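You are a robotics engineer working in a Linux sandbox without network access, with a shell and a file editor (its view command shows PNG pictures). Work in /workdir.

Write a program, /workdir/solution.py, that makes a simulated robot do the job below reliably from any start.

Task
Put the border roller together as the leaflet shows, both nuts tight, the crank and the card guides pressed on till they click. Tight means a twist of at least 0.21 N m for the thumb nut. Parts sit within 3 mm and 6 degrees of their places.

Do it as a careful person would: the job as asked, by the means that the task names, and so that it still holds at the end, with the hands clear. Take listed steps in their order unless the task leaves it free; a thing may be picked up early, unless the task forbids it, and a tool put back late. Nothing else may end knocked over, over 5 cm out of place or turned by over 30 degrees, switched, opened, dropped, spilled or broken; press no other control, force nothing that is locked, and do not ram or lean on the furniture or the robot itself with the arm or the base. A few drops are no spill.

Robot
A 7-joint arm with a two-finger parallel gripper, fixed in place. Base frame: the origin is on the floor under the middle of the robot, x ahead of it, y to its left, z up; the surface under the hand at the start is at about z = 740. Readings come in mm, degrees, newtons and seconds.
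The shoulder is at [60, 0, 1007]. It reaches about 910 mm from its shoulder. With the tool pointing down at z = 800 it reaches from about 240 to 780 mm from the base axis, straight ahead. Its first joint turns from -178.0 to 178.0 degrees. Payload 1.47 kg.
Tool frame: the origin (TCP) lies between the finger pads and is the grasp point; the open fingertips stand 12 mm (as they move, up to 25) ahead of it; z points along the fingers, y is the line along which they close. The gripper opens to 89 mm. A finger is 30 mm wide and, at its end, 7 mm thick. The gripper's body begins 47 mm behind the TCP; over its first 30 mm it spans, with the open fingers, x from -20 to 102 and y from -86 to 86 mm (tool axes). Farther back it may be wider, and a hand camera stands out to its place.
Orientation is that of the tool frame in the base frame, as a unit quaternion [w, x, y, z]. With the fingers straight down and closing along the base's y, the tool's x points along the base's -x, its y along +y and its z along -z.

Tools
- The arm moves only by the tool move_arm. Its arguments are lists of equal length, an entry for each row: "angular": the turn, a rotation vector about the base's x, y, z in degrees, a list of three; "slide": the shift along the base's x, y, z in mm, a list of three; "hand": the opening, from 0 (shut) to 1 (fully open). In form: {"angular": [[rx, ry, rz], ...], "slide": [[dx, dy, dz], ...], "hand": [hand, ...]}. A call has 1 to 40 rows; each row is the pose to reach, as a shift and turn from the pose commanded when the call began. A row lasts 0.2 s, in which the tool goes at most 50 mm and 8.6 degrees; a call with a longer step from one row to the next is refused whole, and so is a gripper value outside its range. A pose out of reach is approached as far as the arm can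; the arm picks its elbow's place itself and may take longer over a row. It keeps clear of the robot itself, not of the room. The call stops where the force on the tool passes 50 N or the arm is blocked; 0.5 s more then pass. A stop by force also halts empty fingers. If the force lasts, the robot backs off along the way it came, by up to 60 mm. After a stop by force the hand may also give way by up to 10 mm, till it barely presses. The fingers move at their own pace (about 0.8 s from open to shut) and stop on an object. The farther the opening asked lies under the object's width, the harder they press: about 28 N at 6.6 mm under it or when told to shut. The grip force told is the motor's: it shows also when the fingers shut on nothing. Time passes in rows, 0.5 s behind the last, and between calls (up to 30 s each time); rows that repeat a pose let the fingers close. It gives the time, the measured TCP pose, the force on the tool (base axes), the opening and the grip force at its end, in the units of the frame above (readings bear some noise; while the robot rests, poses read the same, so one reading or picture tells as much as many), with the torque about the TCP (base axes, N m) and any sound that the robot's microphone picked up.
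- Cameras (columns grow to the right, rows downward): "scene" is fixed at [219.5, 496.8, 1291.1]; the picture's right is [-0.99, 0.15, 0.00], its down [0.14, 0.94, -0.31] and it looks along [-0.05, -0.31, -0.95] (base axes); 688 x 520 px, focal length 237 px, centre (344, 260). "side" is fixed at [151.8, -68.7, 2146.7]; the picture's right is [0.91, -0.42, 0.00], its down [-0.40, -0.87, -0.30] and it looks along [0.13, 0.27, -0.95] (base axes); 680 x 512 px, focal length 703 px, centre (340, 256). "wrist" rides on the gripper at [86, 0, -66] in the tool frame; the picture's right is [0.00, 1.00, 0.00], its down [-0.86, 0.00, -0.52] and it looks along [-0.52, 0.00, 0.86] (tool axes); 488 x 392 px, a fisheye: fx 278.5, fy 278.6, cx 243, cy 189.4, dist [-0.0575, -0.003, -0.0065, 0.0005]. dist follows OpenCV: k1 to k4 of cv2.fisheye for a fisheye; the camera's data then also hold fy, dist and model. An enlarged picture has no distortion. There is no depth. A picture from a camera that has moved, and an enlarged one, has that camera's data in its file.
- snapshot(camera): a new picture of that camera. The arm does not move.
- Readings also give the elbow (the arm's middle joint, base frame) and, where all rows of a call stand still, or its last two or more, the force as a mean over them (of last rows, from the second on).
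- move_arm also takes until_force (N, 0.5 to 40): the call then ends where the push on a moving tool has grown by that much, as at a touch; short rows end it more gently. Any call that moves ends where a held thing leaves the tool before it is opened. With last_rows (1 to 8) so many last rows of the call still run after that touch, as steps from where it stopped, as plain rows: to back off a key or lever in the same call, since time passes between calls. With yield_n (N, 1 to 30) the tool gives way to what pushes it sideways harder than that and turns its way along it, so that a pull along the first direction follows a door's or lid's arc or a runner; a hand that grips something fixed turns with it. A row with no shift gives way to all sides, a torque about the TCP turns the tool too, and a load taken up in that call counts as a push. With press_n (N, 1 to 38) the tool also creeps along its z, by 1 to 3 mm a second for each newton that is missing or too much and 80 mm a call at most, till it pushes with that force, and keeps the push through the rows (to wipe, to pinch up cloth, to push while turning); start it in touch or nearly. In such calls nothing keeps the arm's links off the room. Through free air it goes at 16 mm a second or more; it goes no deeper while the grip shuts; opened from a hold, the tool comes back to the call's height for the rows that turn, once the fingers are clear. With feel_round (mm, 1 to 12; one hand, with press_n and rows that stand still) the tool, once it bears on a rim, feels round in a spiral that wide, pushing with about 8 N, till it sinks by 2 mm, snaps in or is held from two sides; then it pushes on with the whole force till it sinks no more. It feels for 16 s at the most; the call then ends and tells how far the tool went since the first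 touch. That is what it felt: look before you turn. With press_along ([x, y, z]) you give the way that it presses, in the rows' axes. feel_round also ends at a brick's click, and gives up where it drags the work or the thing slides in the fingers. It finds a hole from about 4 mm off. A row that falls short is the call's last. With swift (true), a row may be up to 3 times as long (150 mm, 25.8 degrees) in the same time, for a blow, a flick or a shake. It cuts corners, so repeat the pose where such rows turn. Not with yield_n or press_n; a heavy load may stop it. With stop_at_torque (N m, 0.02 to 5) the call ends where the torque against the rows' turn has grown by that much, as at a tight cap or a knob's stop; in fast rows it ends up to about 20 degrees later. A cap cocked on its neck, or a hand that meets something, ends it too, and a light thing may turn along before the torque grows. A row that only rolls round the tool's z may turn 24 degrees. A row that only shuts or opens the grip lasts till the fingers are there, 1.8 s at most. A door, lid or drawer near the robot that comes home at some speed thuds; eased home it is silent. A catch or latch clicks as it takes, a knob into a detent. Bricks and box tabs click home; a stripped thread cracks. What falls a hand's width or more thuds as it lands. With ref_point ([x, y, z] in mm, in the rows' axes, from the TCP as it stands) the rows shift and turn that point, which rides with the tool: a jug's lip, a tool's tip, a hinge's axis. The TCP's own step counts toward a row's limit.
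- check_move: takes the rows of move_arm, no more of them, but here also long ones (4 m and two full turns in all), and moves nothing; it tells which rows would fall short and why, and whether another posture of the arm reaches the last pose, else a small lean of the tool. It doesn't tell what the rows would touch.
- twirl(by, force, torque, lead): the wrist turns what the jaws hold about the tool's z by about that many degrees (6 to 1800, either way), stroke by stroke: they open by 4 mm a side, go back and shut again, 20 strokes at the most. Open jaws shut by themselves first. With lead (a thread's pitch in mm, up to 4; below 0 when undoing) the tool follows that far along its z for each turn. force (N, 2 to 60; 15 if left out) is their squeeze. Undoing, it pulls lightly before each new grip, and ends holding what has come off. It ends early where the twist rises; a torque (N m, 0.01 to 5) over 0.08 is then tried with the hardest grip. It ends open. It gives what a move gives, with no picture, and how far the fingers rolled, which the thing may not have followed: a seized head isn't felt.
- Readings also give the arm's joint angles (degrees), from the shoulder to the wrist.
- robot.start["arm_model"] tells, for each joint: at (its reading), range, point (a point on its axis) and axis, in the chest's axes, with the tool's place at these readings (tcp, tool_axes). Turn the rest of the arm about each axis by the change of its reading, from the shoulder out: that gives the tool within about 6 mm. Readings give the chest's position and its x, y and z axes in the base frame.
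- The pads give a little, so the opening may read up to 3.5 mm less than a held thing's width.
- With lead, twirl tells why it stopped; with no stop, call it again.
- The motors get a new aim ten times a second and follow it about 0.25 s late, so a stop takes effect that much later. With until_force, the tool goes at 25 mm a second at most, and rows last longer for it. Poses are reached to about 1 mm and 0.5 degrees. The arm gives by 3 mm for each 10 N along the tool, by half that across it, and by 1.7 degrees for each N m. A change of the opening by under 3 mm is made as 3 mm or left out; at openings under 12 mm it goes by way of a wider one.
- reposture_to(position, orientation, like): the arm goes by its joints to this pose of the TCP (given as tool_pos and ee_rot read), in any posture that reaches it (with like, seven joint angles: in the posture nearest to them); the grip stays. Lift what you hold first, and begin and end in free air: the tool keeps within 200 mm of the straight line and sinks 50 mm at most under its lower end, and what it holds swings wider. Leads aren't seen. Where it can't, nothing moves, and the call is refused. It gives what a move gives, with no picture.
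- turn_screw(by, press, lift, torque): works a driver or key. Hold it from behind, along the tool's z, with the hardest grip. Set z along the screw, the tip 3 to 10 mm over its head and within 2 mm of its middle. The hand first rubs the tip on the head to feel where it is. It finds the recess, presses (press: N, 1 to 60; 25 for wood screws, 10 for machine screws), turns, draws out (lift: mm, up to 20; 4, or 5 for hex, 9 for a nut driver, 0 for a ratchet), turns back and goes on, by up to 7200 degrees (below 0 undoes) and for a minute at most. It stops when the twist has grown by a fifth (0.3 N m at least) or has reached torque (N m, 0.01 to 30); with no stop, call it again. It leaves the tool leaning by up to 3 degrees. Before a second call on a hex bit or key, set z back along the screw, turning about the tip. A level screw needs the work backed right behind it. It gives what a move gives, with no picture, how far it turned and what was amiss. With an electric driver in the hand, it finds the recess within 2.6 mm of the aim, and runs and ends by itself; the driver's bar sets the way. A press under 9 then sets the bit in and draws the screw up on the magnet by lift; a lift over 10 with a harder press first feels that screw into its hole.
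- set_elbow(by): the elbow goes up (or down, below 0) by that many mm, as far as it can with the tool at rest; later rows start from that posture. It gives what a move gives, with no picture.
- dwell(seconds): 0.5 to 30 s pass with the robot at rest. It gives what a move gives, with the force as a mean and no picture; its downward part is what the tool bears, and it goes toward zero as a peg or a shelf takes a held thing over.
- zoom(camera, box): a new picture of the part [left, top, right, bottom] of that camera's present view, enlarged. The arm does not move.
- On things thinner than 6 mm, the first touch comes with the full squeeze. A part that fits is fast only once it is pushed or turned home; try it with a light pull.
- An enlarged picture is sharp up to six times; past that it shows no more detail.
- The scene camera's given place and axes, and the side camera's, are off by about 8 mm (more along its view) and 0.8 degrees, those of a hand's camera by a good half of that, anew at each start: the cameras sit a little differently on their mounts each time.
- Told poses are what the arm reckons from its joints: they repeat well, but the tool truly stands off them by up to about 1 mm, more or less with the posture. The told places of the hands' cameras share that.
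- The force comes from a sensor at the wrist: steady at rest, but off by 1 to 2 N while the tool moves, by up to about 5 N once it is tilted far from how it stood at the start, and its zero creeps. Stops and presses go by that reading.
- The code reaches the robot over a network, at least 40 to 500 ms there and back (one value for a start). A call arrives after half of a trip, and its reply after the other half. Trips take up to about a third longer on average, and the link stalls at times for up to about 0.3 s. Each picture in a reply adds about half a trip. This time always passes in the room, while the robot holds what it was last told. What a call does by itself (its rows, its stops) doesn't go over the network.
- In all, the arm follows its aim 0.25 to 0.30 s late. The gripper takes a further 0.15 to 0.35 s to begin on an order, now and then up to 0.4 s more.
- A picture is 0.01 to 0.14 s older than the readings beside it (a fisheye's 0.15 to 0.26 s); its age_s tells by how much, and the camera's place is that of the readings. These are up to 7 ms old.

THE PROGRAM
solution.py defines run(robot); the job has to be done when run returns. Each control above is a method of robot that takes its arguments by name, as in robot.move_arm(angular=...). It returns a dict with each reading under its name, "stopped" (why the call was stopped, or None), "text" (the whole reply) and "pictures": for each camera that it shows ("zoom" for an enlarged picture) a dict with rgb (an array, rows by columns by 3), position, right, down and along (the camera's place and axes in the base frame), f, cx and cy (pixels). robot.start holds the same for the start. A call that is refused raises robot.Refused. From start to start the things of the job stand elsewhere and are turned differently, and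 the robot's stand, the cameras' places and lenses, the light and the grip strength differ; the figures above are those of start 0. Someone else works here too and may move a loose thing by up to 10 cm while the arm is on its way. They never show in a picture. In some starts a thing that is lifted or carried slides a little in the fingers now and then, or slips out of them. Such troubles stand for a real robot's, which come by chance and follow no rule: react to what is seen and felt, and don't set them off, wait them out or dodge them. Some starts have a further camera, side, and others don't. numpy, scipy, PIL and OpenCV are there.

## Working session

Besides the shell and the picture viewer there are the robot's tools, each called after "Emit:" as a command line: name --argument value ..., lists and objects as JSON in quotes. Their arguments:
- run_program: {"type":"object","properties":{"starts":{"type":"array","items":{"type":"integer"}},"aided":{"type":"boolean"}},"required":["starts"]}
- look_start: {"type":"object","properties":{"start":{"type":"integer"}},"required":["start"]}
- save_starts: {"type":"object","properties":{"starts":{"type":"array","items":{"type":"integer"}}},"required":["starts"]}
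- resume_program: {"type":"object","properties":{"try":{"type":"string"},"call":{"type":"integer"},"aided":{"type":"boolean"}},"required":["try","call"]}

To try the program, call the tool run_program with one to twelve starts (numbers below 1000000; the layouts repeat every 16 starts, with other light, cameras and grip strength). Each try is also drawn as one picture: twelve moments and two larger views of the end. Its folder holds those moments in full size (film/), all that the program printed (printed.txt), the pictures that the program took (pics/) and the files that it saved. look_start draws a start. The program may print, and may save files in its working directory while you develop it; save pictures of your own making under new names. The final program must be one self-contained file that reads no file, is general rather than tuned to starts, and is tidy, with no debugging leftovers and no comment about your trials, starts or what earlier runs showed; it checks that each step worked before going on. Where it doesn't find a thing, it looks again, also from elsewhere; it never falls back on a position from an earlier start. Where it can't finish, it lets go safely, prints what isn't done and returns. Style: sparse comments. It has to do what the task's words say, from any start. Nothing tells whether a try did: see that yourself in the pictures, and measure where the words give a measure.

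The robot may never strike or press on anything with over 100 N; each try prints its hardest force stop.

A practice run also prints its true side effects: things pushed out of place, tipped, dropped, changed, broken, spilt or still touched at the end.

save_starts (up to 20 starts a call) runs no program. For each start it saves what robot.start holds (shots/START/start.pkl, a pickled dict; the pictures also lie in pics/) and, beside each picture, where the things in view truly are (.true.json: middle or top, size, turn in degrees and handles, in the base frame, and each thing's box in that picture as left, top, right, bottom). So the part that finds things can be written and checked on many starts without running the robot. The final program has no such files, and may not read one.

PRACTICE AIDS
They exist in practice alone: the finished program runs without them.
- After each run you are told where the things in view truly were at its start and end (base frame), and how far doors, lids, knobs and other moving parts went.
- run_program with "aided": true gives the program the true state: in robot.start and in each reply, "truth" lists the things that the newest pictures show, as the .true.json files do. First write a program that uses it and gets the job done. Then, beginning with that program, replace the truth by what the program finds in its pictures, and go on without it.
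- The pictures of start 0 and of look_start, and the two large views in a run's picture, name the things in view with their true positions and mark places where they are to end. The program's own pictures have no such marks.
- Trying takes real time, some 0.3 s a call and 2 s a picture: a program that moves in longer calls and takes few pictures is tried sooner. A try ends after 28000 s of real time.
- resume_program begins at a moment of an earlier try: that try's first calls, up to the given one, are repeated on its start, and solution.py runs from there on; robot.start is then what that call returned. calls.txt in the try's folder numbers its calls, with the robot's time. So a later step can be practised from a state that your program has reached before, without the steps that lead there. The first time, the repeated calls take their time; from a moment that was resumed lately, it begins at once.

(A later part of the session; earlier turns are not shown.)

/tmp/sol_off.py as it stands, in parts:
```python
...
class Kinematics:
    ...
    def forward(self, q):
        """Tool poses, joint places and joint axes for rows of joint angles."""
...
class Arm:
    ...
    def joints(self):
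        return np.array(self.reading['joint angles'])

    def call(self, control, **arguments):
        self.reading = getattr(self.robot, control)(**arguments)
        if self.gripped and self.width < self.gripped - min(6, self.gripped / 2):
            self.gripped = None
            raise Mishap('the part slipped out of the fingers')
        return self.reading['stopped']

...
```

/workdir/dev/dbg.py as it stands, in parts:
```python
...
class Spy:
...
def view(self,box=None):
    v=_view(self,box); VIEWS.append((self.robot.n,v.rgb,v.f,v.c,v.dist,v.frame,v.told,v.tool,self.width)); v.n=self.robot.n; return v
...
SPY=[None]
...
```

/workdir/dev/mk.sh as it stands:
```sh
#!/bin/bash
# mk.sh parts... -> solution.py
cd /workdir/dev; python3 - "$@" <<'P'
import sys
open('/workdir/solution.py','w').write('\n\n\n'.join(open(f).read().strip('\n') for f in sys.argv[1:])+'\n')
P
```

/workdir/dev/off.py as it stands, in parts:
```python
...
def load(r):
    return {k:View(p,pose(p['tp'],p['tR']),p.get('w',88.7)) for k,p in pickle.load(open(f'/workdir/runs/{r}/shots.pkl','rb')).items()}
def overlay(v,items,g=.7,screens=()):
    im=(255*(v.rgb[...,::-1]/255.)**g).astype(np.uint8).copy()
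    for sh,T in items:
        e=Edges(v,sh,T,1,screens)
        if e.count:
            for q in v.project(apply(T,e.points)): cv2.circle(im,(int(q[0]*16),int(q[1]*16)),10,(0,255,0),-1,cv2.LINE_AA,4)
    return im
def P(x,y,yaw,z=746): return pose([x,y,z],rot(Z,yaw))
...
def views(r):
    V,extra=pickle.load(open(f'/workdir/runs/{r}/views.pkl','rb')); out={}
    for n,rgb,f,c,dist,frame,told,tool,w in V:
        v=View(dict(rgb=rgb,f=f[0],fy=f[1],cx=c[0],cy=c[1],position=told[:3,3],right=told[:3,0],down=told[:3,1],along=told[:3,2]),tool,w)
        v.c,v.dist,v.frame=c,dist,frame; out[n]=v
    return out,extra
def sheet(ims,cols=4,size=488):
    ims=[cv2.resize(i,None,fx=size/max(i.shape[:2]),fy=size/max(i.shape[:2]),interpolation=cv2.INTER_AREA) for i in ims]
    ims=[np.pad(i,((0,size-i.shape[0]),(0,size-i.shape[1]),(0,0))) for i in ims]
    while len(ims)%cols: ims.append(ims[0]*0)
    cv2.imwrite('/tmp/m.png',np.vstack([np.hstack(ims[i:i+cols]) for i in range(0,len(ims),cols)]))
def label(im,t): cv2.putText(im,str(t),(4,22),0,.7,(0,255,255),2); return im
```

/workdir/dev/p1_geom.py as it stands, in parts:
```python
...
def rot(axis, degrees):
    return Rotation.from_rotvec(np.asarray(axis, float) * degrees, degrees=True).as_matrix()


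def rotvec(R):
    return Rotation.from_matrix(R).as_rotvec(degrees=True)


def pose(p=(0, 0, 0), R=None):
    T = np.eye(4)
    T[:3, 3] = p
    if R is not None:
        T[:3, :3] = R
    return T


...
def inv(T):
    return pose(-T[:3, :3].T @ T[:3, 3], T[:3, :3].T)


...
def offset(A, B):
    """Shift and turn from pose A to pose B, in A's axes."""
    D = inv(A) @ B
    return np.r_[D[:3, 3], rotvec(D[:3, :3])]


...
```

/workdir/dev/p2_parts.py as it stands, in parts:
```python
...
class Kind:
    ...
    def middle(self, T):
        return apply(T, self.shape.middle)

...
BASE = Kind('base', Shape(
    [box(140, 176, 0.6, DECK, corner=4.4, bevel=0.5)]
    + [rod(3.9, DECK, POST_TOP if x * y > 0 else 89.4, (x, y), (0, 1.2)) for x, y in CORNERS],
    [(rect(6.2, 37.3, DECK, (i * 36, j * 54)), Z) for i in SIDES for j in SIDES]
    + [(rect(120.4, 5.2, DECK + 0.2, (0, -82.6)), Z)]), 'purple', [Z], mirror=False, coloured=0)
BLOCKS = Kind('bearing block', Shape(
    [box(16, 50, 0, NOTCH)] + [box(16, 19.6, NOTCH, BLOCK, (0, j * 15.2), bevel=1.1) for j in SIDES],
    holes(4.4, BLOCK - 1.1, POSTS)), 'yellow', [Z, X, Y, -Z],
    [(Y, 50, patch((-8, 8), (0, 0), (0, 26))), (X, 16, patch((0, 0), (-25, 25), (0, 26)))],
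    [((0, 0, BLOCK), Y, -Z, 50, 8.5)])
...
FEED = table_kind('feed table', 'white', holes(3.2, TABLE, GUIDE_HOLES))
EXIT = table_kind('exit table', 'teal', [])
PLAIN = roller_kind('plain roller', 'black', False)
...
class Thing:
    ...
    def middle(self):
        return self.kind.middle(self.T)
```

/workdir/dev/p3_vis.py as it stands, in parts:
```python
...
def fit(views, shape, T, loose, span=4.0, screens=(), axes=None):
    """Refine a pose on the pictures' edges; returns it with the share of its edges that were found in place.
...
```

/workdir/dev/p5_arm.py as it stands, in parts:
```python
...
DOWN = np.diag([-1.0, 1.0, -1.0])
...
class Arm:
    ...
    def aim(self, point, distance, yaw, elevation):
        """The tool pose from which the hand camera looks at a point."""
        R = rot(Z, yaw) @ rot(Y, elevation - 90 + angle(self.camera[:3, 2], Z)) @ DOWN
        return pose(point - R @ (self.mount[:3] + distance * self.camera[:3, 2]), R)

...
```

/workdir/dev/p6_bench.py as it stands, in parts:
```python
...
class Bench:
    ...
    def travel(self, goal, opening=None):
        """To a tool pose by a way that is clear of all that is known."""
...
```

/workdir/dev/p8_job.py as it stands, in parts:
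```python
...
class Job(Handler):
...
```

```bash
cd /workdir; head -32 runs/010_start0/printed.txt | cut -c1-220; cat > /tmp/e.py <<'E'
import sys; sys.path.insert(0,'/workdir/dev')
from off import *
V,ex=views(sys.argv[1])
sheet([label(overlay(V[int(n)],[(BASE.shape,ex[0])] if 0 else []),n) for n in sys.argv[2:]],4,488)
E
python3 /tmp/e.py 010_start0 161 164 175 176 191 194 205 211
```

```text
cal [ 85.27  -5.74 -69.84  -0.09   0.04  -0.39] [358.59 303.01 745.92] 51.98150060334315 30 4.2508310609999995
survey 48 20.531839892
beari: 0.67/0 0.63/0 0.61/0 | press: 0.82/0 0.75/0 | top b: 0.69/0 | feed : 0.69/0 | exit : 0.98/0 | plain: 0.66/0 0.31/0 0.29/0 | dotte: 0.39/0 | thumb: 0.29/1 0.29/1 0.25/1 | card : 0.76/0 0.69/0 0.31/0 0.29/0 | crank:
STEP 0 bearing block 48 21
   51 examine bearing block [0.9, 0.9] (0, 0.0001343032351393599) [353.97 505.75 759.43]
   56 take True lean 0 0.73 [ 0.79 -0.42  0.    0.   -0.    0.14] [353.4  506.44 759.43]
   62 gripped 50.0 [ 0.57  0.06 -0.71 -0.07 -0.34  0.24]
   67 held 0.99 [-0.05 -0.43 -0.59  0.16 -1.89 -0.17]
   68 base 0.85 [ 0.15  0.93 -0.02  0.01  0.    0.  ]
   72 held 0.99 [ 0.02 -0.07  0.03  0.11 -0.08 -0.  ]
   73 base 0.87 [-0.17 -0.08  0.02 -0.    0.    0.01]
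   77 lower True 0.5 [-0.4 -0.4  1.1] [-0.11  0.19 -0.5   0.13 -0.05 -0.04]
STEP 1 bearing block 79 23
   84 examine bearing block [0.93, 0.93] (0, 0.00024365479302117693) [ 58.44 398.82 759.43]
   87 take True lean 0 0.94 [-0.1  -0.18  0.    0.    0.   -0.15] [ 58.54 398.64 759.43]
   93 gripped 50.0 [ 0.17  0.18  0.38 -0.15  0.05 -0.36]
   98 held 0.95 [ 0.17 -0.41 -0.54  0.1  -2.25 -0.05]
   99 base 0.85 [ 0.21 -0.77 -0.01  0.    0.   -0.07]
   103 held 0.97 [ 0.06 -0.09  0.07  0.16  0.05  0.07]
   104 base 0.86 [-0.1  -0.05 -0.02  0.01  0.    0.03]
   108 lower True 85.11 [-0.8  0.  -0.6] [  3.17   0.16 -85.05  -0.13  -0.35   0.18]
   110 held 0.97 [-0.1  -0.03 -0.08  0.12 -0.36  0.03]
   111 base 0.82 [ 0.01 -0.15  0.06 -0.01 -0.    0.04]
   115 lower True 86.29 [-0.2  0.3 -1. ] [  3.83   0.78 -86.21   0.15   0.25   0.25]
   117 held 0.97 [-0.12  0.17 -0.06 -0.07 -0.36 -0.13]
   118 base 0.85 [-0.18 -0.2   0.02 -0.    0.   -0.01]
   122 lower True 0.56 [-0.3 -0.2  1. ] [-0.08  0.04 -0.56  0.09 -0.1   0.06]
STEP 2 plain roller 124 25
   128 examine plain roller [0.88, 0.89] (0, 4.436338000413295e-06) [497.38 129.21 766.52]
   133 take True lean 0 0.92 [-0.04  0.32 -0.41 -5.34 -0.    0.08] [497.19 128.95 766.11]
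   139 gripped 25.2 [ 0.13 -0.89 -0.45 -0.28 -0.38 -0.03]
   145 held 0.9 [-0.18 -0.33 -0.37  0.03  0.04 -0.47]
```

View /tmp/m.png

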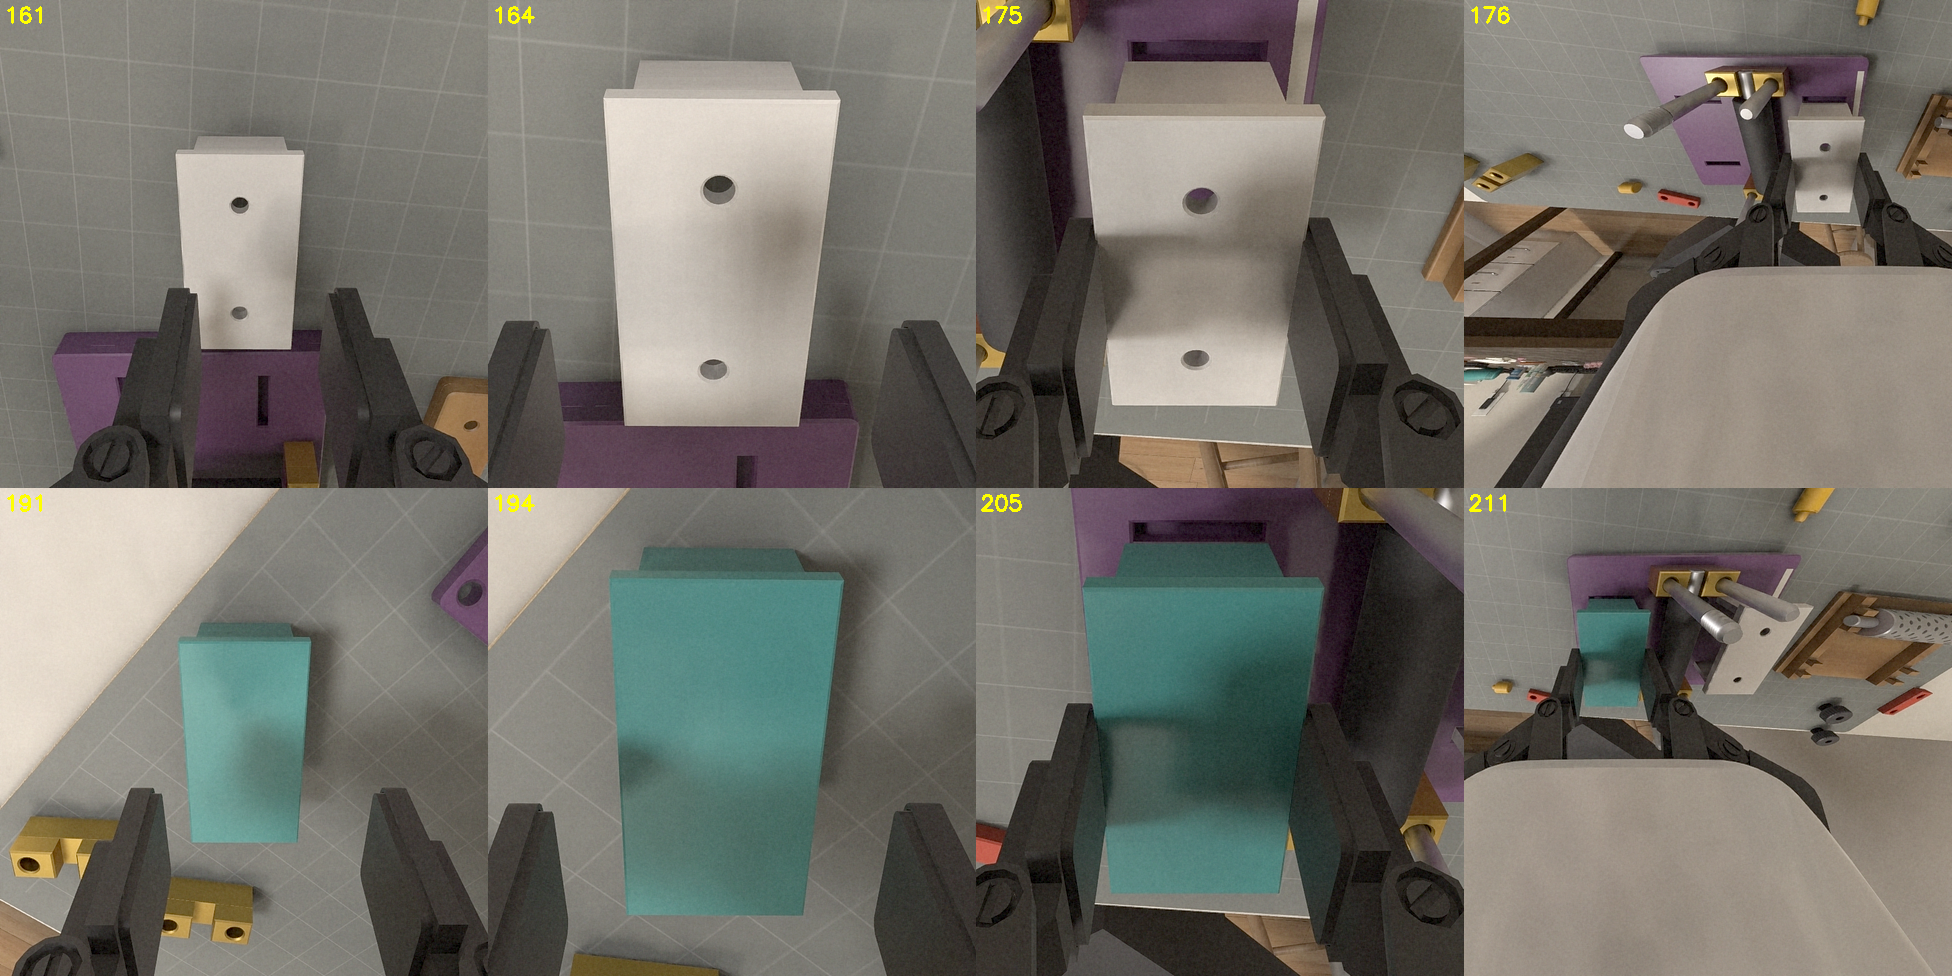

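```bash
cd /workdir; cat > dev/t_3.py <<'E'
def run(robot):
    robot=SPY[0]=Spy(robot); j=Job(robot); a=j.arm
    G=pose([380,250,900],rot(Z,200)@DOWN); j.travel(G)
    def mv(d,r=(0,0,0),n=3,**o):
        T=a.T; a.call('move_arm',slide=[list(map(float,d))]*n,angular=[list(map(float,r))]*n,hand=[1.0]*n,**o)
        print(d,r,n,'->',a.T[:3,3]-T[:3,3],rotvec(a.T[:3,:3]@T[:3,:3].T),' total',a.T[:3,3]-G[:3,3],rotvec(a.T[:3,:3]@G[:3,:3].T))
    print(a.reading['text'])
    for d in [(0,0,0)]*3+[(.2,0,0)]*4+[(-.5,0,0)]*3+[(0,1,0)]*2+[(0,-1,0)]*2+[(0,0,2),(0,0,-2),(0,0,-20),(0,0,20),(0,0,0)]: mv(d)
    for r in [(0,0,.3),(0,0,.3),(.3,0,0),(.3,0,0),(-.3,0,0),(0,0,0)]: mv((0,0,0),r)
    mv((0,0,0),n=12); mv((0,0,-10),n=1,until_force=5); mv((0,0,0)); mv((0,0,-10),n=1,until_force=5)
E
cd dev; ./mk.sh p[1-8]_*.py dbg.py t_3.py; cd ..; grep -h -A8 -E '"(exit|feed) table"' shots/0/pics/*scene.true.json | tr -d ' \n' | cut -c1-600
```

```text
{"time_s":0.0,"things":[{"name":"rollerbase","centre":[359.0,303.0,798.0],"size":[140.0,176.0,105.0],"yaw":52.0,"tilt":0,"foot_top_z":[746.0,851.0],"box":[225,217,323,305]},{"name":"bearingblock","centre":[354.0,506.0,759.0],"size":[16.0,50.0,27.0],"yaw":-23.0,"tilt":0,"foot_top_z":[746.0,773.0],"box":[274,339,292,368]},{"name":"bearingblock","centre":[87.0,451.0,759.0],"size":[16.0,50.0,27.0],"yaw":80.0,"tilt":0,"foot_top_z":[746.0,773.0],"box":[392,301,419,311]},{"name":"bearingblock","centre":[59.0,399.0,759.0],"size":[16.0,50.0,27.0],"yaw":-124.0,"tilt":0,"foot_top_z":[746.0,773.0],"box":[
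```

Emit:
run_program --starts '[0]'

```text
start 0: the program ran to its end; ended at 49 s after 32 calls; force stops 0; side effects: none; picture: runs/011_start0/film.png
truly, at the start (base frame, mm): roller base middle [359.0, 303.0, 798.0], turned 52.0 degrees; bearing block middle [354.0, 506.0, 759.0], turned -23.0 degrees; bearing block middle [87.0, 451.0, 759.0], turned 80.0 degrees; bearing block middle [59.0, 399.0, 759.0], turned -124.0 degrees; bearing block middle [27.0, 495.0, 759.0], turned -95.0 degrees; pressure pad middle [178.0, 303.0, 750.0], turned 30.0 degrees; pressure pad middle [563.0, -14.0, 750.0], turned -49.0 degrees; plain roller middle [497.0, 129.0, 766.0], turned 45.0 degrees; dotted roller middle [546.0, 166.0, 766.0], turned 45.0 degrees; feed table middle [255.0, 418.0, 766.0], turned 140.0 degrees; exit table middle [112.0, 562.0, 766.0], turned 89.0 degrees; top bridge middle [243.0, 648.0, 752.0], turned 54.0 degrees; card guide middle [154.0, 358.0, 753.0], turned 138.0 degrees; card guide middle [486.0, 332.0, 753.0], turned -136.0 degrees; thumb nut middle [463.0, -35.0, 755.0], turned 153.0 degrees; thumb nut middle [480.0, 32.0, 755.0], turned 71.0 degrees
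truly, at the end (base frame, mm): roller base middle [359.0, 303.0, 798.0], turned 52.0 degrees; bearing block middle [354.0, 506.0, 759.0], turned -23.0 degrees; bearing block middle [87.0, 451.0, 759.0], turned 80.0 degrees; bearing block middle [59.0, 399.0, 759.0], turned -124.0 degrees; bearing block middle [27.0, 495.0, 759.0], turned -95.0 degrees; pressure pad middle [178.0, 303.0, 750.0], turned 30.0 degrees; pressure pad middle [563.0, -14.0, 750.0], turned -49.0 degrees; plain roller middle [497.0, 129.0, 766.0], turned 45.0 degrees; dotted roller middle [546.0, 166.0, 766.0], turned 45.0 degrees; feed table middle [255.0, 418.0, 766.0], turned 140.0 degrees; exit table middle [112.0, 562.0, 766.0], turned 89.0 degrees; top bridge middle [243.0, 648.0, 752.0], turned 54.0 degrees; card guide middle [154.0, 358.0, 753.0], turned 138.0 degrees; card guide middle [486.0, 332.0, 753.0], turned -136.0 degrees; thumb nut middle [463.0, -35.0, 755.0], turned 153.0 degrees; thumb nut middle [480.0, 32.0, 755.0], turned 71.0 degrees
. 0. 0.]  total [-0.9  0.2  0.2] [ 0.29 -0.3   0.39]
(0.2, 0, 0) (0, 0, 0) 3 -> [ 1.2 -0.5  0. ] [0. 0. 0.]  total [ 0.3 -0.3  0.2] [ 0.29 -0.3   0.39]
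(0.2, 0, 0) (0, 0, 0) 3 -> [-0.1  0.   0. ] [0. 0. 0.]  total [ 0.2 -0.3  0.2] [ 0.29 -0.3   0.39]
(0.2, 0, 0) (0, 0, 0) 3 -> [0. 0. 0.] [0. 0. 0.]  total [ 0.2 -0.3  0.2] [ 0.29 -0.3   0.39]
(-0.5, 0, 0) (0, 0, 0) 3 -> [0. 0. 0.] [0. 0. 0.]  total [ 0.2 -0.3  0.2] [ 0.29 -0.3   0.39]
(-0.5, 0, 0) (0, 0, 0) 3 -> [-1.   0.7  0.1] [0. 0. 0.]  total [-0.8  0.4  0.3] [ 0.29 -0.3   0.39]
(-0.5, 0, 0) (0, 0, 0) 3 -> [0. 0. 0.] [0. 0. 0.]  total [-0.8  0.4  0.3] [ 0.29 -0.3   0.39]
(0, 1, 0) (0, 0, 0) 3 -> [-0.8  0.8  0. ] [0. 0. 0.]  total [-1.6  1.2  0.3] [ 0.29 -0.3   0.39]
(0, 1, 0) (0, 0, 0) 3 -> [ 0.2  1.2 -0.1] [0. 0. 0.]  total [-1.4  2.4  0.2] [ 0.29 -0.3   0.39]
(0, -1, 0) (0, 0, 0) 3 -> [-0.1 -1.2  0.1] [0. 0. 0.]  total [-1.5  1.2  0.3] [ 0.29 -0.3   0.39]
(0, -1, 0) (0, 0, 0) 3 -> [ 0.7 -1.   0. ] [0. 0. 0.]  total [-0.8  0.2  0.3] [ 0.29 -0.3   0.39]
(0, 0, 2) (0, 0, 0) 3 -> [-0.2  0.   2. ] [0. 0. 0.]  total [-1.   0.2  2.3] [ 0.29 -0.3   0.39]
(0, 0, -2) (0, 0, 0) 3 -> [ 0.2  0.  -2.4] [0. 0. 0.]  total [-0.8  0.2 -0.1] [ 0.29 -0.3   0.39]
(0, 0, -20) (0, 0, 0) 3 -> [ -1.    0.4 -20. ] [0. 0. 0.]  total [ -1.8   0.6 -20.1] [ 0.29 -0.3   0.39]
(0, 0, 20) (0, 0, 0) 3 -> [ 0.6 -0.1 20.1] [0. 0. 0.]  total [-1.2  0.5  0. ] [ 0.29 -0.3   0.39]
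(0, 0, 0) (0, 0, 0) 3 -> [ 0.  -0.1 -0.1] [0. 0. 0.]  total [-1.2  0.4 -0.1] [ 0.29 -0.3   0.39]
(0, 0, 0) (0, 0, 0.3) 3 -> [0. 0. 0.] [0. 0. 0.]  total [-1.2  0.4 -0.1] [ 0.29 -0.3   0.39]
(0, 0, 0) (0, 0, 0.3) 3 -> [0. 0. 0.] [-0.   -0.    0.47]  total [-1.2  0.4 -0.1] [ 0.29 -0.3   0.87]
(0, 0, 0) (0.3, 0, 0) 3 -> [0. 0. 0.] [0. 0. 0.]  total [-1.2  0.4 -0.1] [ 0.29 -0.3   0.87]
(0, 0, 0) (0.3, 0, 0) 3 -> [-0.1 -0.1  0. ] [ 0.49 -0.14  0.  ]  total [-1.3  0.3 -0.1] [ 0.78 -0.45  0.87]
(0, 0, 0) (-0.3, 0, 0) 3 -> [0.1 0.  0. ] [0. 0. 0.]  total [-1.2  0.3 -0.1] [ 0.78 -0.45  0.87]
(0, 0, 0) (0, 0, 0) 3 -> [0. 0. 0.] [0. 0. 0.]  total [-1.2  0.3 -0.1] [ 0.78 -0.45  0.87]
(0, 0, 0) (0, 0, 0) 12 -> [0. 0. 0.] [0. 0. 0.]  total [-1.2  0.3 -0.1] [ 0.78 -0.45  0.87]
(0, 0, -10) (0, 0, 0) 1 -> [-0.3 -0.3 -9.7] [-0.47  0.03 -0.  ]  total [-1.5  0.  -9.8] [ 0.31 -0.41  0.87]
(0, 0, 0) (0, 0, 0) 3 -> [0.  0.1 0.2] [0. 0. 0.]  total [-1.5  0.1 -9.6] [ 0.31 -0.41  0.87]
(0, 0, -10) (0, 0, 0) 1 -> [  0.2  -0.2 -10.6] [0. 0. 0.]  total [ -1.3  -0.1 -20.2] [ 0.31 -0.41  0.87]
```

```bash
cd /workdir; cat > dev/t_3.py <<'E'
def run(robot):
    robot=SPY[0]=Spy(robot); j=Job(robot); a=j.arm
    G=a.aim(np.array([359,303,770.]),260,220,59); j.travel(G)
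    B=pose([359,303,746],rot(Z,52)); st={}
    C=np.zeros(6)
    def mv(d,r=(0,0,0),n=3,**o):
        C[:3]+=d; C[3:]+=r
        a.call('move_arm',slide=[list(map(float,d))]*n,angular=[list(map(float,r))]*n,hand=[1.0]*n,**o)
        v=a.view([143,89,343,289]); v.frame=v.told
        T,sh=fit([v],BASE.shape,st.get('T',B),(20,20,20,3,3,3),10 if not st else 4); 
        cam=inv(inv(v.told)@T)   # camera in base frame
        fk=a.kin.forward(a.joints[None])[0][0]
        if not st: st.update(T=T,tool=a.T,told=v.told,cam=cam,fk=fk)
        real=st['T']@cam@inv(st['told'])@st['tool']; tt=v.told@inv(st['told'])@st['tool']; fk=fk@inv(st['fk'])@st['tool']
        f=lambda P:' '.join('%5.2f'%x for x in np.r_[P[:3,3]-st['tool'][:3,3],rotvec(P[:3,:3]@st['tool'][:3,:3].T)])
        print('cmd',' '.join('%4.1f'%x for x in C),'|read',f(a.T),'|pic',f(tt),'|real',f(real))
    for d in [(0,0,0)]*2+[(.3,0,0)]*4+[(-.5,0,0)]*3+[(0,.5,0)]*2+[(0,-1,0),(0,0,-5),(0,0,5)]: mv(d)
    for r in [(0,0,.2)]*3+[(.2,0,0)]*3: mv((0,0,0),r)
    print(a.reading['ee_rot'],a.reading['tool_pos'],a.joints)
E
cd dev; ./mk.sh p[1-8]_*.py dbg.py t_3.py
```

```text
(no output)
```

Emit:
run_program --starts '[0]'

```text
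start 0: the program ran to its end; ended at 44 s after 43 calls; force stops 0; side effects: none; picture: runs/012_start0/film.png
truly, at the start (base frame, mm): roller base middle [359.0, 303.0, 798.0], turned 52.0 degrees; bearing block middle [354.0, 506.0, 759.0], turned -23.0 degrees; bearing block middle [87.0, 451.0, 759.0], turned 80.0 degrees; bearing block middle [59.0, 399.0, 759.0], turned -124.0 degrees; bearing block middle [27.0, 495.0, 759.0], turned -95.0 degrees; pressure pad middle [178.0, 303.0, 750.0], turned 30.0 degrees; pressure pad middle [563.0, -14.0, 750.0], turned -49.0 degrees; plain roller middle [497.0, 129.0, 766.0], turned 45.0 degrees; dotted roller middle [546.0, 166.0, 766.0], turned 45.0 degrees; feed table middle [255.0, 418.0, 766.0], turned 140.0 degrees; exit table middle [112.0, 562.0, 766.0], turned 89.0 degrees; top bridge middle [243.0, 648.0, 752.0], turned 54.0 degrees; card guide middle [154.0, 358.0, 753.0], turned 138.0 degrees; card guide middle [486.0, 332.0, 753.0], turned -136.0 degrees; thumb nut middle [463.0, -35.0, 755.0], turned 153.0 degrees; thumb nut middle [480.0, 32.0, 755.0], turned 71.0 degrees
truly, at the end (base frame, mm): roller base middle [359.0, 303.0, 798.0], turned 52.0 degrees; bearing block middle [354.0, 506.0, 759.0], turned -23.0 degrees; bearing block middle [87.0, 451.0, 759.0], turned 80.0 degrees; bearing block middle [59.0, 399.0, 759.0], turned -124.0 degrees; bearing block middle [27.0, 495.0, 759.0], turned -95.0 degrees; pressure pad middle [178.0, 303.0, 750.0], turned 30.0 degrees; pressure pad middle [563.0, -14.0, 750.0], turned -49.0 degrees; plain roller middle [497.0, 129.0, 766.0], turned 45.0 degrees; dotted roller middle [546.0, 166.0, 766.0], turned 45.0 degrees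; feed table middle [255.0, 418.0, 766.0], turned 140.0 degrees; exit table middle [112.0, 562.0, 766.0], turned 89.0 degrees; top bridge middle [243.0, 648.0, 752.0], turned 54.0 degrees; card guide middle [154.0, 358.0, 753.0], turned 138.0 degrees; card guide middle [486.0, 332.0, 753.0], turned -136.0 degrees; thumb nut middle [463.0, -35.0, 755.0], turned 153.0 degrees; thumb nut middle [480.0, 32.0, 755.0], turned 71.0 degrees
 -0.01 -0.00 -0.01
cmd  1.2  0.0  0.0  0.0  0.0  0.0 |read  1.00  0.10 -0.10  0.00  0.00  0.00 |pic  1.12  0.07 -0.09 -0.01 -0.01  0.01 |real  1.00 -0.09  0.01 -0.01  0.01  0.00
cmd  0.7  0.0  0.0  0.0  0.0  0.0 |read  1.00  0.10 -0.10  0.00  0.00  0.00 |pic  1.12  0.07 -0.19 -0.02 -0.00  0.01 |real  0.98 -0.08 -0.03 -0.02  0.02  0.00
cmd  0.2  0.0  0.0  0.0  0.0  0.0 |read  1.00  0.10 -0.10  0.00  0.00  0.00 |pic  0.10  0.12 -0.01 -0.00 -0.01 -0.02 |real  0.95 -0.11 -0.02 -0.01  0.01 -0.00
cmd -0.3  0.0  0.0  0.0  0.0  0.0 |read  0.00  0.10 -0.30  0.00  0.00  0.00 |pic -0.00  0.18 -0.18 -0.02  0.00 -0.00 |real -0.06  0.00 -0.02 -0.00  0.01  0.01
cmd -0.3  0.5  0.0  0.0  0.0  0.0 |read  0.20  1.00 -0.10  0.00  0.00  0.00 |pic  0.02  1.27 -0.19 -0.02 -0.01  0.00 |real  0.10  1.02 -0.04 -0.00  0.01 -0.00
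cmd -0.3  1.0  0.0  0.0  0.0  0.0 |read  0.20  0.90 -0.10  0.00  0.00  0.00 |pic  0.01  1.27 -0.19 -0.02 -0.01  0.00 |real  0.08  1.01 -0.05 -0.01  0.01  0.00
cmd -0.3  0.0  0.0  0.0  0.0  0.0 |read  0.00  0.10  0.10  0.00  0.00  0.00 |pic -0.02  0.40 -0.28 -0.02  0.00 -0.02 |real -0.14 -0.03 -0.01  0.01 -0.01  0.01
cmd -0.3  0.0 -5.0  0.0  0.0  0.0 |read  0.00  0.20 -5.20  0.00  0.00  0.00 |pic  0.01  0.09 -5.11 -0.00 -0.01  0.00 |real -0.02  0.09 -5.05 -0.02  0.02 -0.00
cmd -0.3  0.0  0.0  0.0  0.0  0.0 |read -0.20  0.10 -0.70  0.00  0.00  0.00 |pic -0.17  0.28 -0.61 -0.01 -0.02  0.01 |real -0.18  0.05 -0.56 -0.01  0.01  0.02
cmd -0.3  0.0  0.0  0.0  0.0  0.2 |read -0.20  0.10 -0.70  0.00  0.00  0.00 |pic -0.18  0.17 -0.70 -0.02 -0.01  0.01 |real -0.22 -0.01 -0.59 -0.01  0.00  0.01
cmd -0.3  0.0  0.0  0.0  0.0  0.4 |read -0.20  0.10 -0.70  0.00  0.00  0.00 |pic -0.18  0.18 -0.70 -0.02 -0.02  0.01 |real -0.16  0.00 -0.59 -0.01  0.01  0.00
cmd -0.3  0.0  0.0  0.0  0.0  0.6 |read -0.20  0.10 -0.70  0.00 -0.00  0.47 |pic -0.21  0.13 -0.70  0.00  0.00  0.50 |real -0.25 -0.04 -0.60 -0.01  0.01  0.50
cmd -0.3  0.0  0.0  0.2  0.0  0.6 |read -0.20  0.10 -0.70  0.00 -0.00  0.47 |pic -0.21  0.13 -0.70  0.00  0.00  0.50 |real -0.24 -0.03 -0.60 -0.01  0.01  0.51
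cmd -0.3  0.0  0.0  0.4  0.0  0.6 |read -0.20  0.10 -0.70  0.00 -0.00  0.47 |pic -0.21  0.13 -0.70  0.00  0.00  0.50 |real -0.25 -0.02 -0.61 -0.02  0.02  0.50
cmd -0.3  0.0  0.0  0.6  0.0  0.6 |read -0.20  0.30 -0.40  0.51 -0.06  0.47 |pic -0.13  0.40 -0.37  0.50 -0.07  0.50 |real -0.31  0.14 -0.28  0.50 -0.07  0.51
[-0.008, 0.938, 0.348, 0.002] [394.5, 335.1, 926.7] [ 47.    2.7  -2.3 120.8   1.   55.9   3.5]
```

```bash
cd /workdir; head -7 runs/012_start0/printed.txt | cut -c1-170; cat > dev/t_3.py <<'E'
def run(robot):
    robot=SPY[0]=Spy(robot); j=Job(robot); a=j.arm
    G=pose([380.3,250.1,900.6],rot(Z,200)@DOWN); j.travel(G)
    def sweep(k,steps):
        T=a.T; c=0; out=[]
        for s in steps:
            d=np.zeros(6); d[k]=s; c+=s
            a.call('move_arm',slide=[d[:3].tolist()]*2,angular=[d[3:].tolist()]*2,hand=[1.0]*2)
            e=np.r_[a.T[:3,3]-T[:3,3],rotvec(a.T[:3,:3]@T[:3,:3].T)]
            o=np.delete(e[:3],k) if k<3 else np.delete(e[3:],k-3)
            out.append('%.2f:%.1f'%(c,e[k])+('(%.1f,%.1f)'%tuple(o) if np.abs(o).max()>.25 else ''))
        print('xyzabc'[k],np.array(a.reading['tool_pos']),' '.join(out))
    for k in (0,1,2): sweep(k,[.25]*10+[-.25]*14+[1,1,-1,-1,1.5,-1.5])
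    for k in (3,5): sweep(k,[.125]*9+[-.125]*10+[.5,-.5])
E
cd dev; ./mk.sh p[1-8]_*.py dbg.py t_3.py
```

```text
cmd  0.0  0.0  0.0  0.0  0.0  0.0 |read  0.00  0.00  0.00  0.00  0.00  0.00 |pic -0.00 -0.00 -0.00  0.00  0.00 -0.00 |real  0.00  0.00  0.00 -0.00  0.00 -0.00
cmd  0.0  0.0  0.0  0.0  0.0  0.0 |read  0.10  0.00  0.00  0.00  0.00  0.00 |pic -0.00  0.10  0.00  0.00  0.00 -0.00 |real -0.01  0.02 -0.02 -0.00  0.00  0.01
cmd  0.3  0.0  0.0  0.0  0.0  0.0 |read  0.00  0.00  0.00  0.00  0.00  0.00 |pic -0.00  0.00  0.00  0.00  0.00 -0.00 |real  0.01 -0.00 -0.01  0.00  0.00  0.00
cmd  0.6  0.0  0.0  0.0  0.0  0.0 |read  1.00  0.10 -0.10  0.00  0.00  0.00 |pic  1.12  0.07 -0.19 -0.02 -0.00  0.01 |real  0.94 -0.11 -0.02 -0.01  0.00  0.00
cmd  0.9  0.0  0.0  0.0  0.0  0.0 |read  1.00  0.10 -0.10  0.00  0.00  0.00 |pic  1.12  0.07 -0.09 -0.02 -0.00  0.01 |real  0.94 -0.13 -0.01 -0.01 -0.00 -0.01
cmd  1.2  0.0  0.0  0.0  0.0  0.0 |read  1.00  0.10 -0.10  0.00  0.00  0.00 |pic  1.12  0.07 -0.09 -0.01 -0.01  0.01 |real  1.00 -0.09  0.01 -0.01  0.01  0.00
cmd  0.7  0.0  0.0  0.0  0.0  0.0 |read  1.00  0.10 -0.10  0.00  0.00  0.00 |pic  1.12  0.07 -0.19 -0.02 -0.00  0.01 |real  0.98 -0.08 -0.03 -0.02  0.02  0.00
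```

Emit:
run_program --starts '[0]'

```text
start 0: the program ran to its end; ended at 170 s after 135 calls; force stops 0; side effects: none; picture: runs/013_start0/film.png
truly, at the start (base frame, mm): roller base middle [359.0, 303.0, 798.0], turned 52.0 degrees; bearing block middle [354.0, 506.0, 759.0], turned -23.0 degrees; bearing block middle [87.0, 451.0, 759.0], turned 80.0 degrees; bearing block middle [59.0, 399.0, 759.0], turned -124.0 degrees; bearing block middle [27.0, 495.0, 759.0], turned -95.0 degrees; pressure pad middle [178.0, 303.0, 750.0], turned 30.0 degrees; pressure pad middle [563.0, -14.0, 750.0], turned -49.0 degrees; plain roller middle [497.0, 129.0, 766.0], turned 45.0 degrees; dotted roller middle [546.0, 166.0, 766.0], turned 45.0 degrees; feed table middle [255.0, 418.0, 766.0], turned 140.0 degrees; exit table middle [112.0, 562.0, 766.0], turned 89.0 degrees; top bridge middle [243.0, 648.0, 752.0], turned 54.0 degrees; card guide middle [154.0, 358.0, 753.0], turned 138.0 degrees; card guide middle [486.0, 332.0, 753.0], turned -136.0 degrees; thumb nut middle [463.0, -35.0, 755.0], turned 153.0 degrees; thumb nut middle [480.0, 32.0, 755.0], turned 71.0 degrees
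truly, at the end (base frame, mm): roller base middle [359.0, 303.0, 798.0], turned 52.0 degrees; bearing block middle [354.0, 506.0, 759.0], turned -23.0 degrees; bearing block middle [87.0, 451.0, 759.0], turned 80.0 degrees; bearing block middle [59.0, 399.0, 759.0], turned -124.0 degrees; bearing block middle [27.0, 495.0, 759.0], turned -95.0 degrees; pressure pad middle [178.0, 303.0, 750.0], turned 30.0 degrees; pressure pad middle [563.0, -14.0, 750.0], turned -49.0 degrees; plain roller middle [497.0, 129.0, 766.0], turned 45.0 degrees; dotted roller middle [546.0, 166.0, 766.0], turned 45.0 degrees; feed table middle [255.0, 418.0, 766.0], turned 140.0 degrees; exit table middle [112.0, 562.0, 766.0], turned 89.0 degrees; top bridge middle [243.0, 648.0, 752.0], turned 54.0 degrees; card guide middle [154.0, 358.0, 753.0], turned 138.0 degrees; card guide middle [486.0, 332.0, 753.0], turned -136.0 degrees; thumb nut middle [463.0, -35.0, 755.0], turned 153.0 degrees; thumb nut middle [480.0, 32.0, 755.0], turned 71.0 degrees
x [380.1 250.7 900.5] 0.25:0.0 0.50:0.0 0.75:0.0 1.00:0.0 1.25:0.0 1.50:1.1 1.75:1.0 2.00:1.0 2.25:1.0 2.50:1.0 2.25:1.0 2.00:1.0 1.75:1.0 1.50:1.0 1.25:1.0 1.00:1.0 0.75:0.1 0.50:0.2 0.25:0.1 0.00:0.1 -0.25:0.1 -0.50:-0.9 -0.75:-0.9 -1.00:-0.9 0.00:0.2(-0.3,-0.1) 1.00:1.2(-0.4,0.0) 0.00:-0.1(-0.4,-0.1) -1.00:-1.1 0.50:0.2(-0.3,-0.3) -1.00:-0.9
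y [379.7 249.7 900.2] 0.25:-0.1 0.50:0.0 0.75:0.0 1.00:0.0 1.25:1.1 1.50:1.0 1.75:1.0 2.00:1.0 2.25:1.0 2.50:2.1 2.25:2.0 2.00:2.0 1.75:1.2(-0.2,-0.3) 1.50:1.2(-0.1,-0.3) 1.25:1.2 1.00:1.2 0.75:0.0(-0.3,-0.1) 0.50:0.1(-0.3,-0.1) 0.25:0.1(-0.3,-0.1) 0.00:0.1(-0.3,-0.1) -0.25:0.1(-0.3,-0.1) -0.50:-0.9(-0.5,-0.2) -0.75:-0.9(-0.5,-0.2) -1.00:-0.9(-0.5,-0.2) 0.00:0.3(-0.4,0.1) 1.00:1.2 0.00:0.0(-0.3,-0.1) -1.00:-0.9(-0.4,-0.2) 0.50:0.3(-0.4,-0.1) -1.00:-1.0(-0.4,-0.3)
z [379.9 249.7 899.2] 0.25:0.0 0.50:0.0 0.75:1.2 1.00:1.1 1.25:1.1 1.50:1.1 1.75:1.1 2.00:2.2(-0.3,0.0) 2.25:2.1(-0.3,0.0) 2.50:2.1(-0.3,0.0) 2.25:2.1(-0.3,0.0) 2.00:2.1(-0.3,0.0) 1.75:2.1(-0.3,0.0) 1.50:1.2 1.25:1.3 1.00:1.3 0.75:1.3 0.50:1.3 0.25:-0.2(-0.3,0.1) 0.00:-0.1(-0.3,0.1) -0.25:-0.1(-0.3,0.1) -0.50:-0.1(-0.3,0.1) -0.75:-0.1(-0.3,0.1) -1.00:-1.0 0.00:0.0 1.00:1.0(-0.3,0.2) 0.00:0.9(-0.4,0.2) -1.00:-0.8 0.50:1.2 -1.00:-1.0
a [379.9 249.7 899.3] 0.12:0.0 0.25:0.0 0.38:0.0 0.50:0.5 0.62:0.5 0.75:0.5 0.88:0.5 1.00:1.0 1.12:1.0 1.00:1.0 0.88:1.0 0.75:0.5 0.62:0.5 0.50:0.5 0.38:0.5 0.25:-0.0 0.12:-0.0 0.00:-0.0 -0.12:-0.0 0.38:-0.0 -0.12:-0.0
c [379.9 249.7 899.3] 0.12:0.0 0.25:0.0 0.38:0.6(-0.1,-0.6) 0.50:0.6(-0.1,-0.6) 0.62:0.6(-0.1,-0.6) 0.75:0.6(-0.1,-0.6) 0.88:0.6(-0.1,-0.6) 1.00:1.1(-0.1,-0.6) 1.12:1.1(-0.1,-0.6) 1.00:1.1(-0.1,-0.6) 0.88:1.1(-0.1,-0.6) 0.75:1.1(-0.1,-0.6) 0.62:0.6(-0.1,-0.6) 0.50:0.6(-0.1,-0.6) 0.38:0.6(-0.1,-0.6) 0.25:0.6(-0.1,-0.6) 0.12:0.1(-0.1,-0.6) 0.00:0.1(-0.1,-0.6) -0.12:0.1(-0.1,-0.6) 0.38:0.6(-0.1,-0.6) -0.12:0.1
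```

```bash
cd /workdir; python3 - <<'E'
import json,glob
for s in (0,4,6):
  for t in json.load(open(glob.glob(f'shots/{s}/pics/*scene.true.json')[0]))['things']:
    if 'table' in t['name'] or s==0: print(s,{k:v for k,v in t.items() if k!='box'})
E
cat > /tmp/f.py <<'E'
import sys; sys.path.insert(0,'/workdir/dev')
from off import *
V,ex=views('010_start0'); ims=[]
for kind,ns,c,yaw in ((FEED,(161,164),(255,418),140),(EXIT,(191,194),(112,562),89)):
    vs=[V[n] for n in ns]
    for loose in ((2,2,.02,.01,.01,3),(3,3,3,8,8,3)):
        T,sh=fit(vs,kind.shape,P(*c,yaw),loose,4); print(kind.name,sh,offset(P(*c,yaw),T))
        ims.append(overlay(vs[1],[(kind.shape,T)]))
sheet(ims,4,488)
E
python3 /tmp/f.py
```

```text
0 {'name': 'roller base', 'centre': [359.0, 303.0, 798.0], 'size': [140.0, 176.0, 105.0], 'yaw': 52.0, 'tilt': 0, 'foot_top_z': [746.0, 851.0]}
0 {'name': 'bearing block', 'centre': [354.0, 506.0, 759.0], 'size': [16.0, 50.0, 27.0], 'yaw': -23.0, 'tilt': 0, 'foot_top_z': [746.0, 773.0]}
0 {'name': 'bearing block', 'centre': [87.0, 451.0, 759.0], 'size': [16.0, 50.0, 27.0], 'yaw': 80.0, 'tilt': 0, 'foot_top_z': [746.0, 773.0]}
0 {'name': 'bearing block', 'centre': [59.0, 399.0, 759.0], 'size': [16.0, 50.0, 27.0], 'yaw': -124.0, 'tilt': 0, 'foot_top_z': [746.0, 773.0]}
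0 {'name': 'bearing block', 'centre': [27.0, 495.0, 759.0], 'size': [16.0, 50.0, 27.0], 'yaw': -95.0, 'tilt': 0, 'foot_top_z': [746.0, 773.0]}
0 {'name': 'pressure pad', 'centre': [178.0, 303.0, 750.0], 'size': [16.0, 50.0, 8.0], 'yaw': 30.0, 'tilt': 0, 'foot_top_z': [746.0, 754.0]}
0 {'name': 'pressure pad', 'centre': [563.0, -14.0, 750.0], 'size': [16.0, 50.0, 8.0], 'yaw': -49.0, 'tilt': 0, 'foot_top_z': [746.0, 754.0]}
0 {'name': 'plain roller', 'centre': [497.0, 129.0, 766.0], 'size': [26.0, 26.0, 128.0], 'yaw': 45.0, 'tilt': 90, 'foot_top_z': [751.0, 781.0]}
0 {'name': 'dotted roller', 'centre': [546.0, 166.0, 766.0], 'size': [26.0, 26.0, 145.0], 'yaw': 45.0, 'tilt': 90, 'foot_top_z': [751.0, 781.0]}
0 {'name': 'feed table', 'centre': [255.0, 418.0, 766.0], 'size': [86.0, 44.0, 40.0], 'yaw': 140.0, 'tilt': 0, 'foot_top_z': [746.0, 786.0]}
0 {'name': 'exit table', 'centre': [112.0, 562.0, 766.0], 'size': [86.0, 44.0, 40.0], 'yaw': 89.0, 'tilt': 0, 'foot_top_z': [746.0, 786.0]}
0 {'name': 'top bridge', 'centre': [243.0, 648.0, 752.0], 'size': [130.0, 50.0, 12.0], 'yaw': 54.0, 'tilt': 0, 'foot_top_z': [746.0, 758.0]}
0 {'name': 'card guide', 'centre': [154.0, 358.0, 753.0], 'size': [14.0, 14.0, 22.0], 'yaw': 138.0, 'tilt': 90, 'foot_top_z': [746.0, 760.0]}
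0 {'name': 'card guide', 'centre': [486.0, 332.0, 753.0], 'size': [14.0, 14.0, 22.0], 'yaw': -136.0, 'tilt': 90, 'foot_top_z': [746.0, 760.0]}
0 {'name': 'thumb nut', 'centre': [463.0, -35.0, 755.0], 'size': [30.0, 30.0, 18.0], 'yaw': 153.0, 'tilt': 0, 'foot_top_z': [746.0, 764.0]}
0 {'name': 'thumb nut', 'centre': [480.0, 32.0, 755.0], 'size': [30.0, 30.0, 18.0], 'yaw': 71.0, 'tilt': 0, 'foot_top_z': [746.0, 764.0]}
4 {'name': 'feed table', 'centre': [404.0, 410.0, 766.0], 'size': [86.0, 44.0, 40.0], 'yaw': -146.0, 'tilt': 0, 'foot_top_z': [746.0, 786.0]}
4 {'name': 'exit table', 'centre': [341.0, 487.0, 766.0], 'size': [86.0, 44.0, 40.0], 'yaw': 66.0, 'tilt': 0, 'foot_top_z': [746.0, 786.0]}
6 {'name': 'feed table', 'centre': [436.0, 78.0, 766.0], 'size': [86.0, 44.0, 40.0], 'yaw': -87.0, 'tilt': 0, 'foot_top_z': [746.0, 786.0]}
6 {'name': 'exit table', 'centre': [399.0, 283.0, 766.0], 'size': [86.0, 44.0, 40.0], 'yaw': -21.0, 'tilt': 0, 'foot_top_z': [746.0, 786.0]}
feed table 0.9304511278195489 [ 0.2  -0.1   0.   -0.    0.    0.83]
feed table 0.875 [ 0.41  0.01  0.57 -0.03  0.1   0.81]
exit table 0.9163090128755365 [-0.32  0.93  0.   -0.    0.   -0.03]
exit table 0.9722222222222222 [ 0.39  1.04  1.32 -0.15 -2.12  0.12]
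```

View /tmp/m.png

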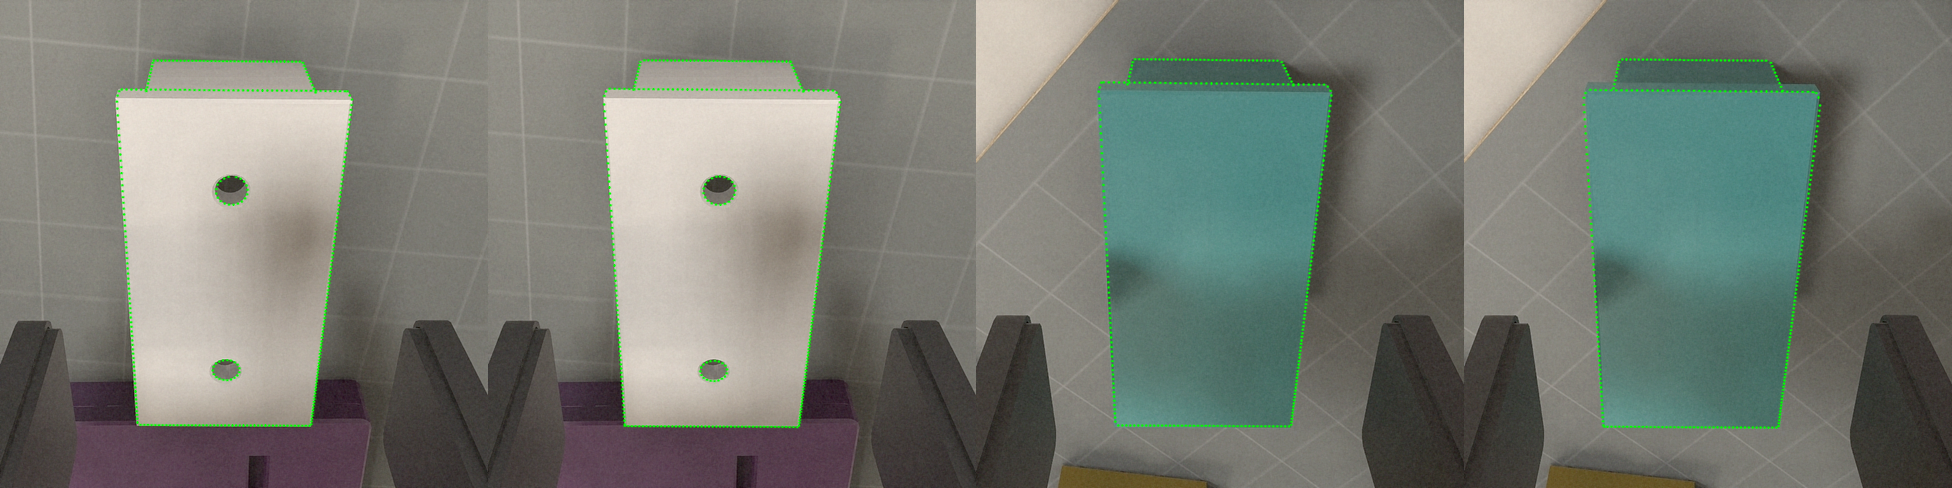

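```bash
cd /workdir; cat > /tmp/f.py <<'E'
import sys; sys.path.insert(0,'/workdir/dev')
from off import *
V,ex=views('010_start0'); ims=[]
for kind,n in ((BLOCKS,67),(BLOCKS,98),(PLAIN,145)):
    v=V[n]; best=None
    for g,w in kind.grips:
        T0=v.tool@inv(g); ax=pose(kind.middle(T0),v.tool[:3,:3])
        T,sh=fit([v],kind.shape,T0,(2,1,.3,.05,.05,1),3,axes=ax); break
    print(sh,offset(T0,T))
    ims.append(cv2.resize(overlay(v,[(kind.shape,T)]),None,fx=1.3,fy=1.3))
sheet(ims,3,634)
E
python3 /tmp/f.py
```

```text
0.8267716535433071 [-0.96  0.32 -0.13 -0.    0.01  0.05]
0.7604166666666666 [0.6  0.35 0.1  0.   0.   0.4 ]
0.7605633802816901 [-0.29  0.2   0.16  0.    0.    0.54]
```

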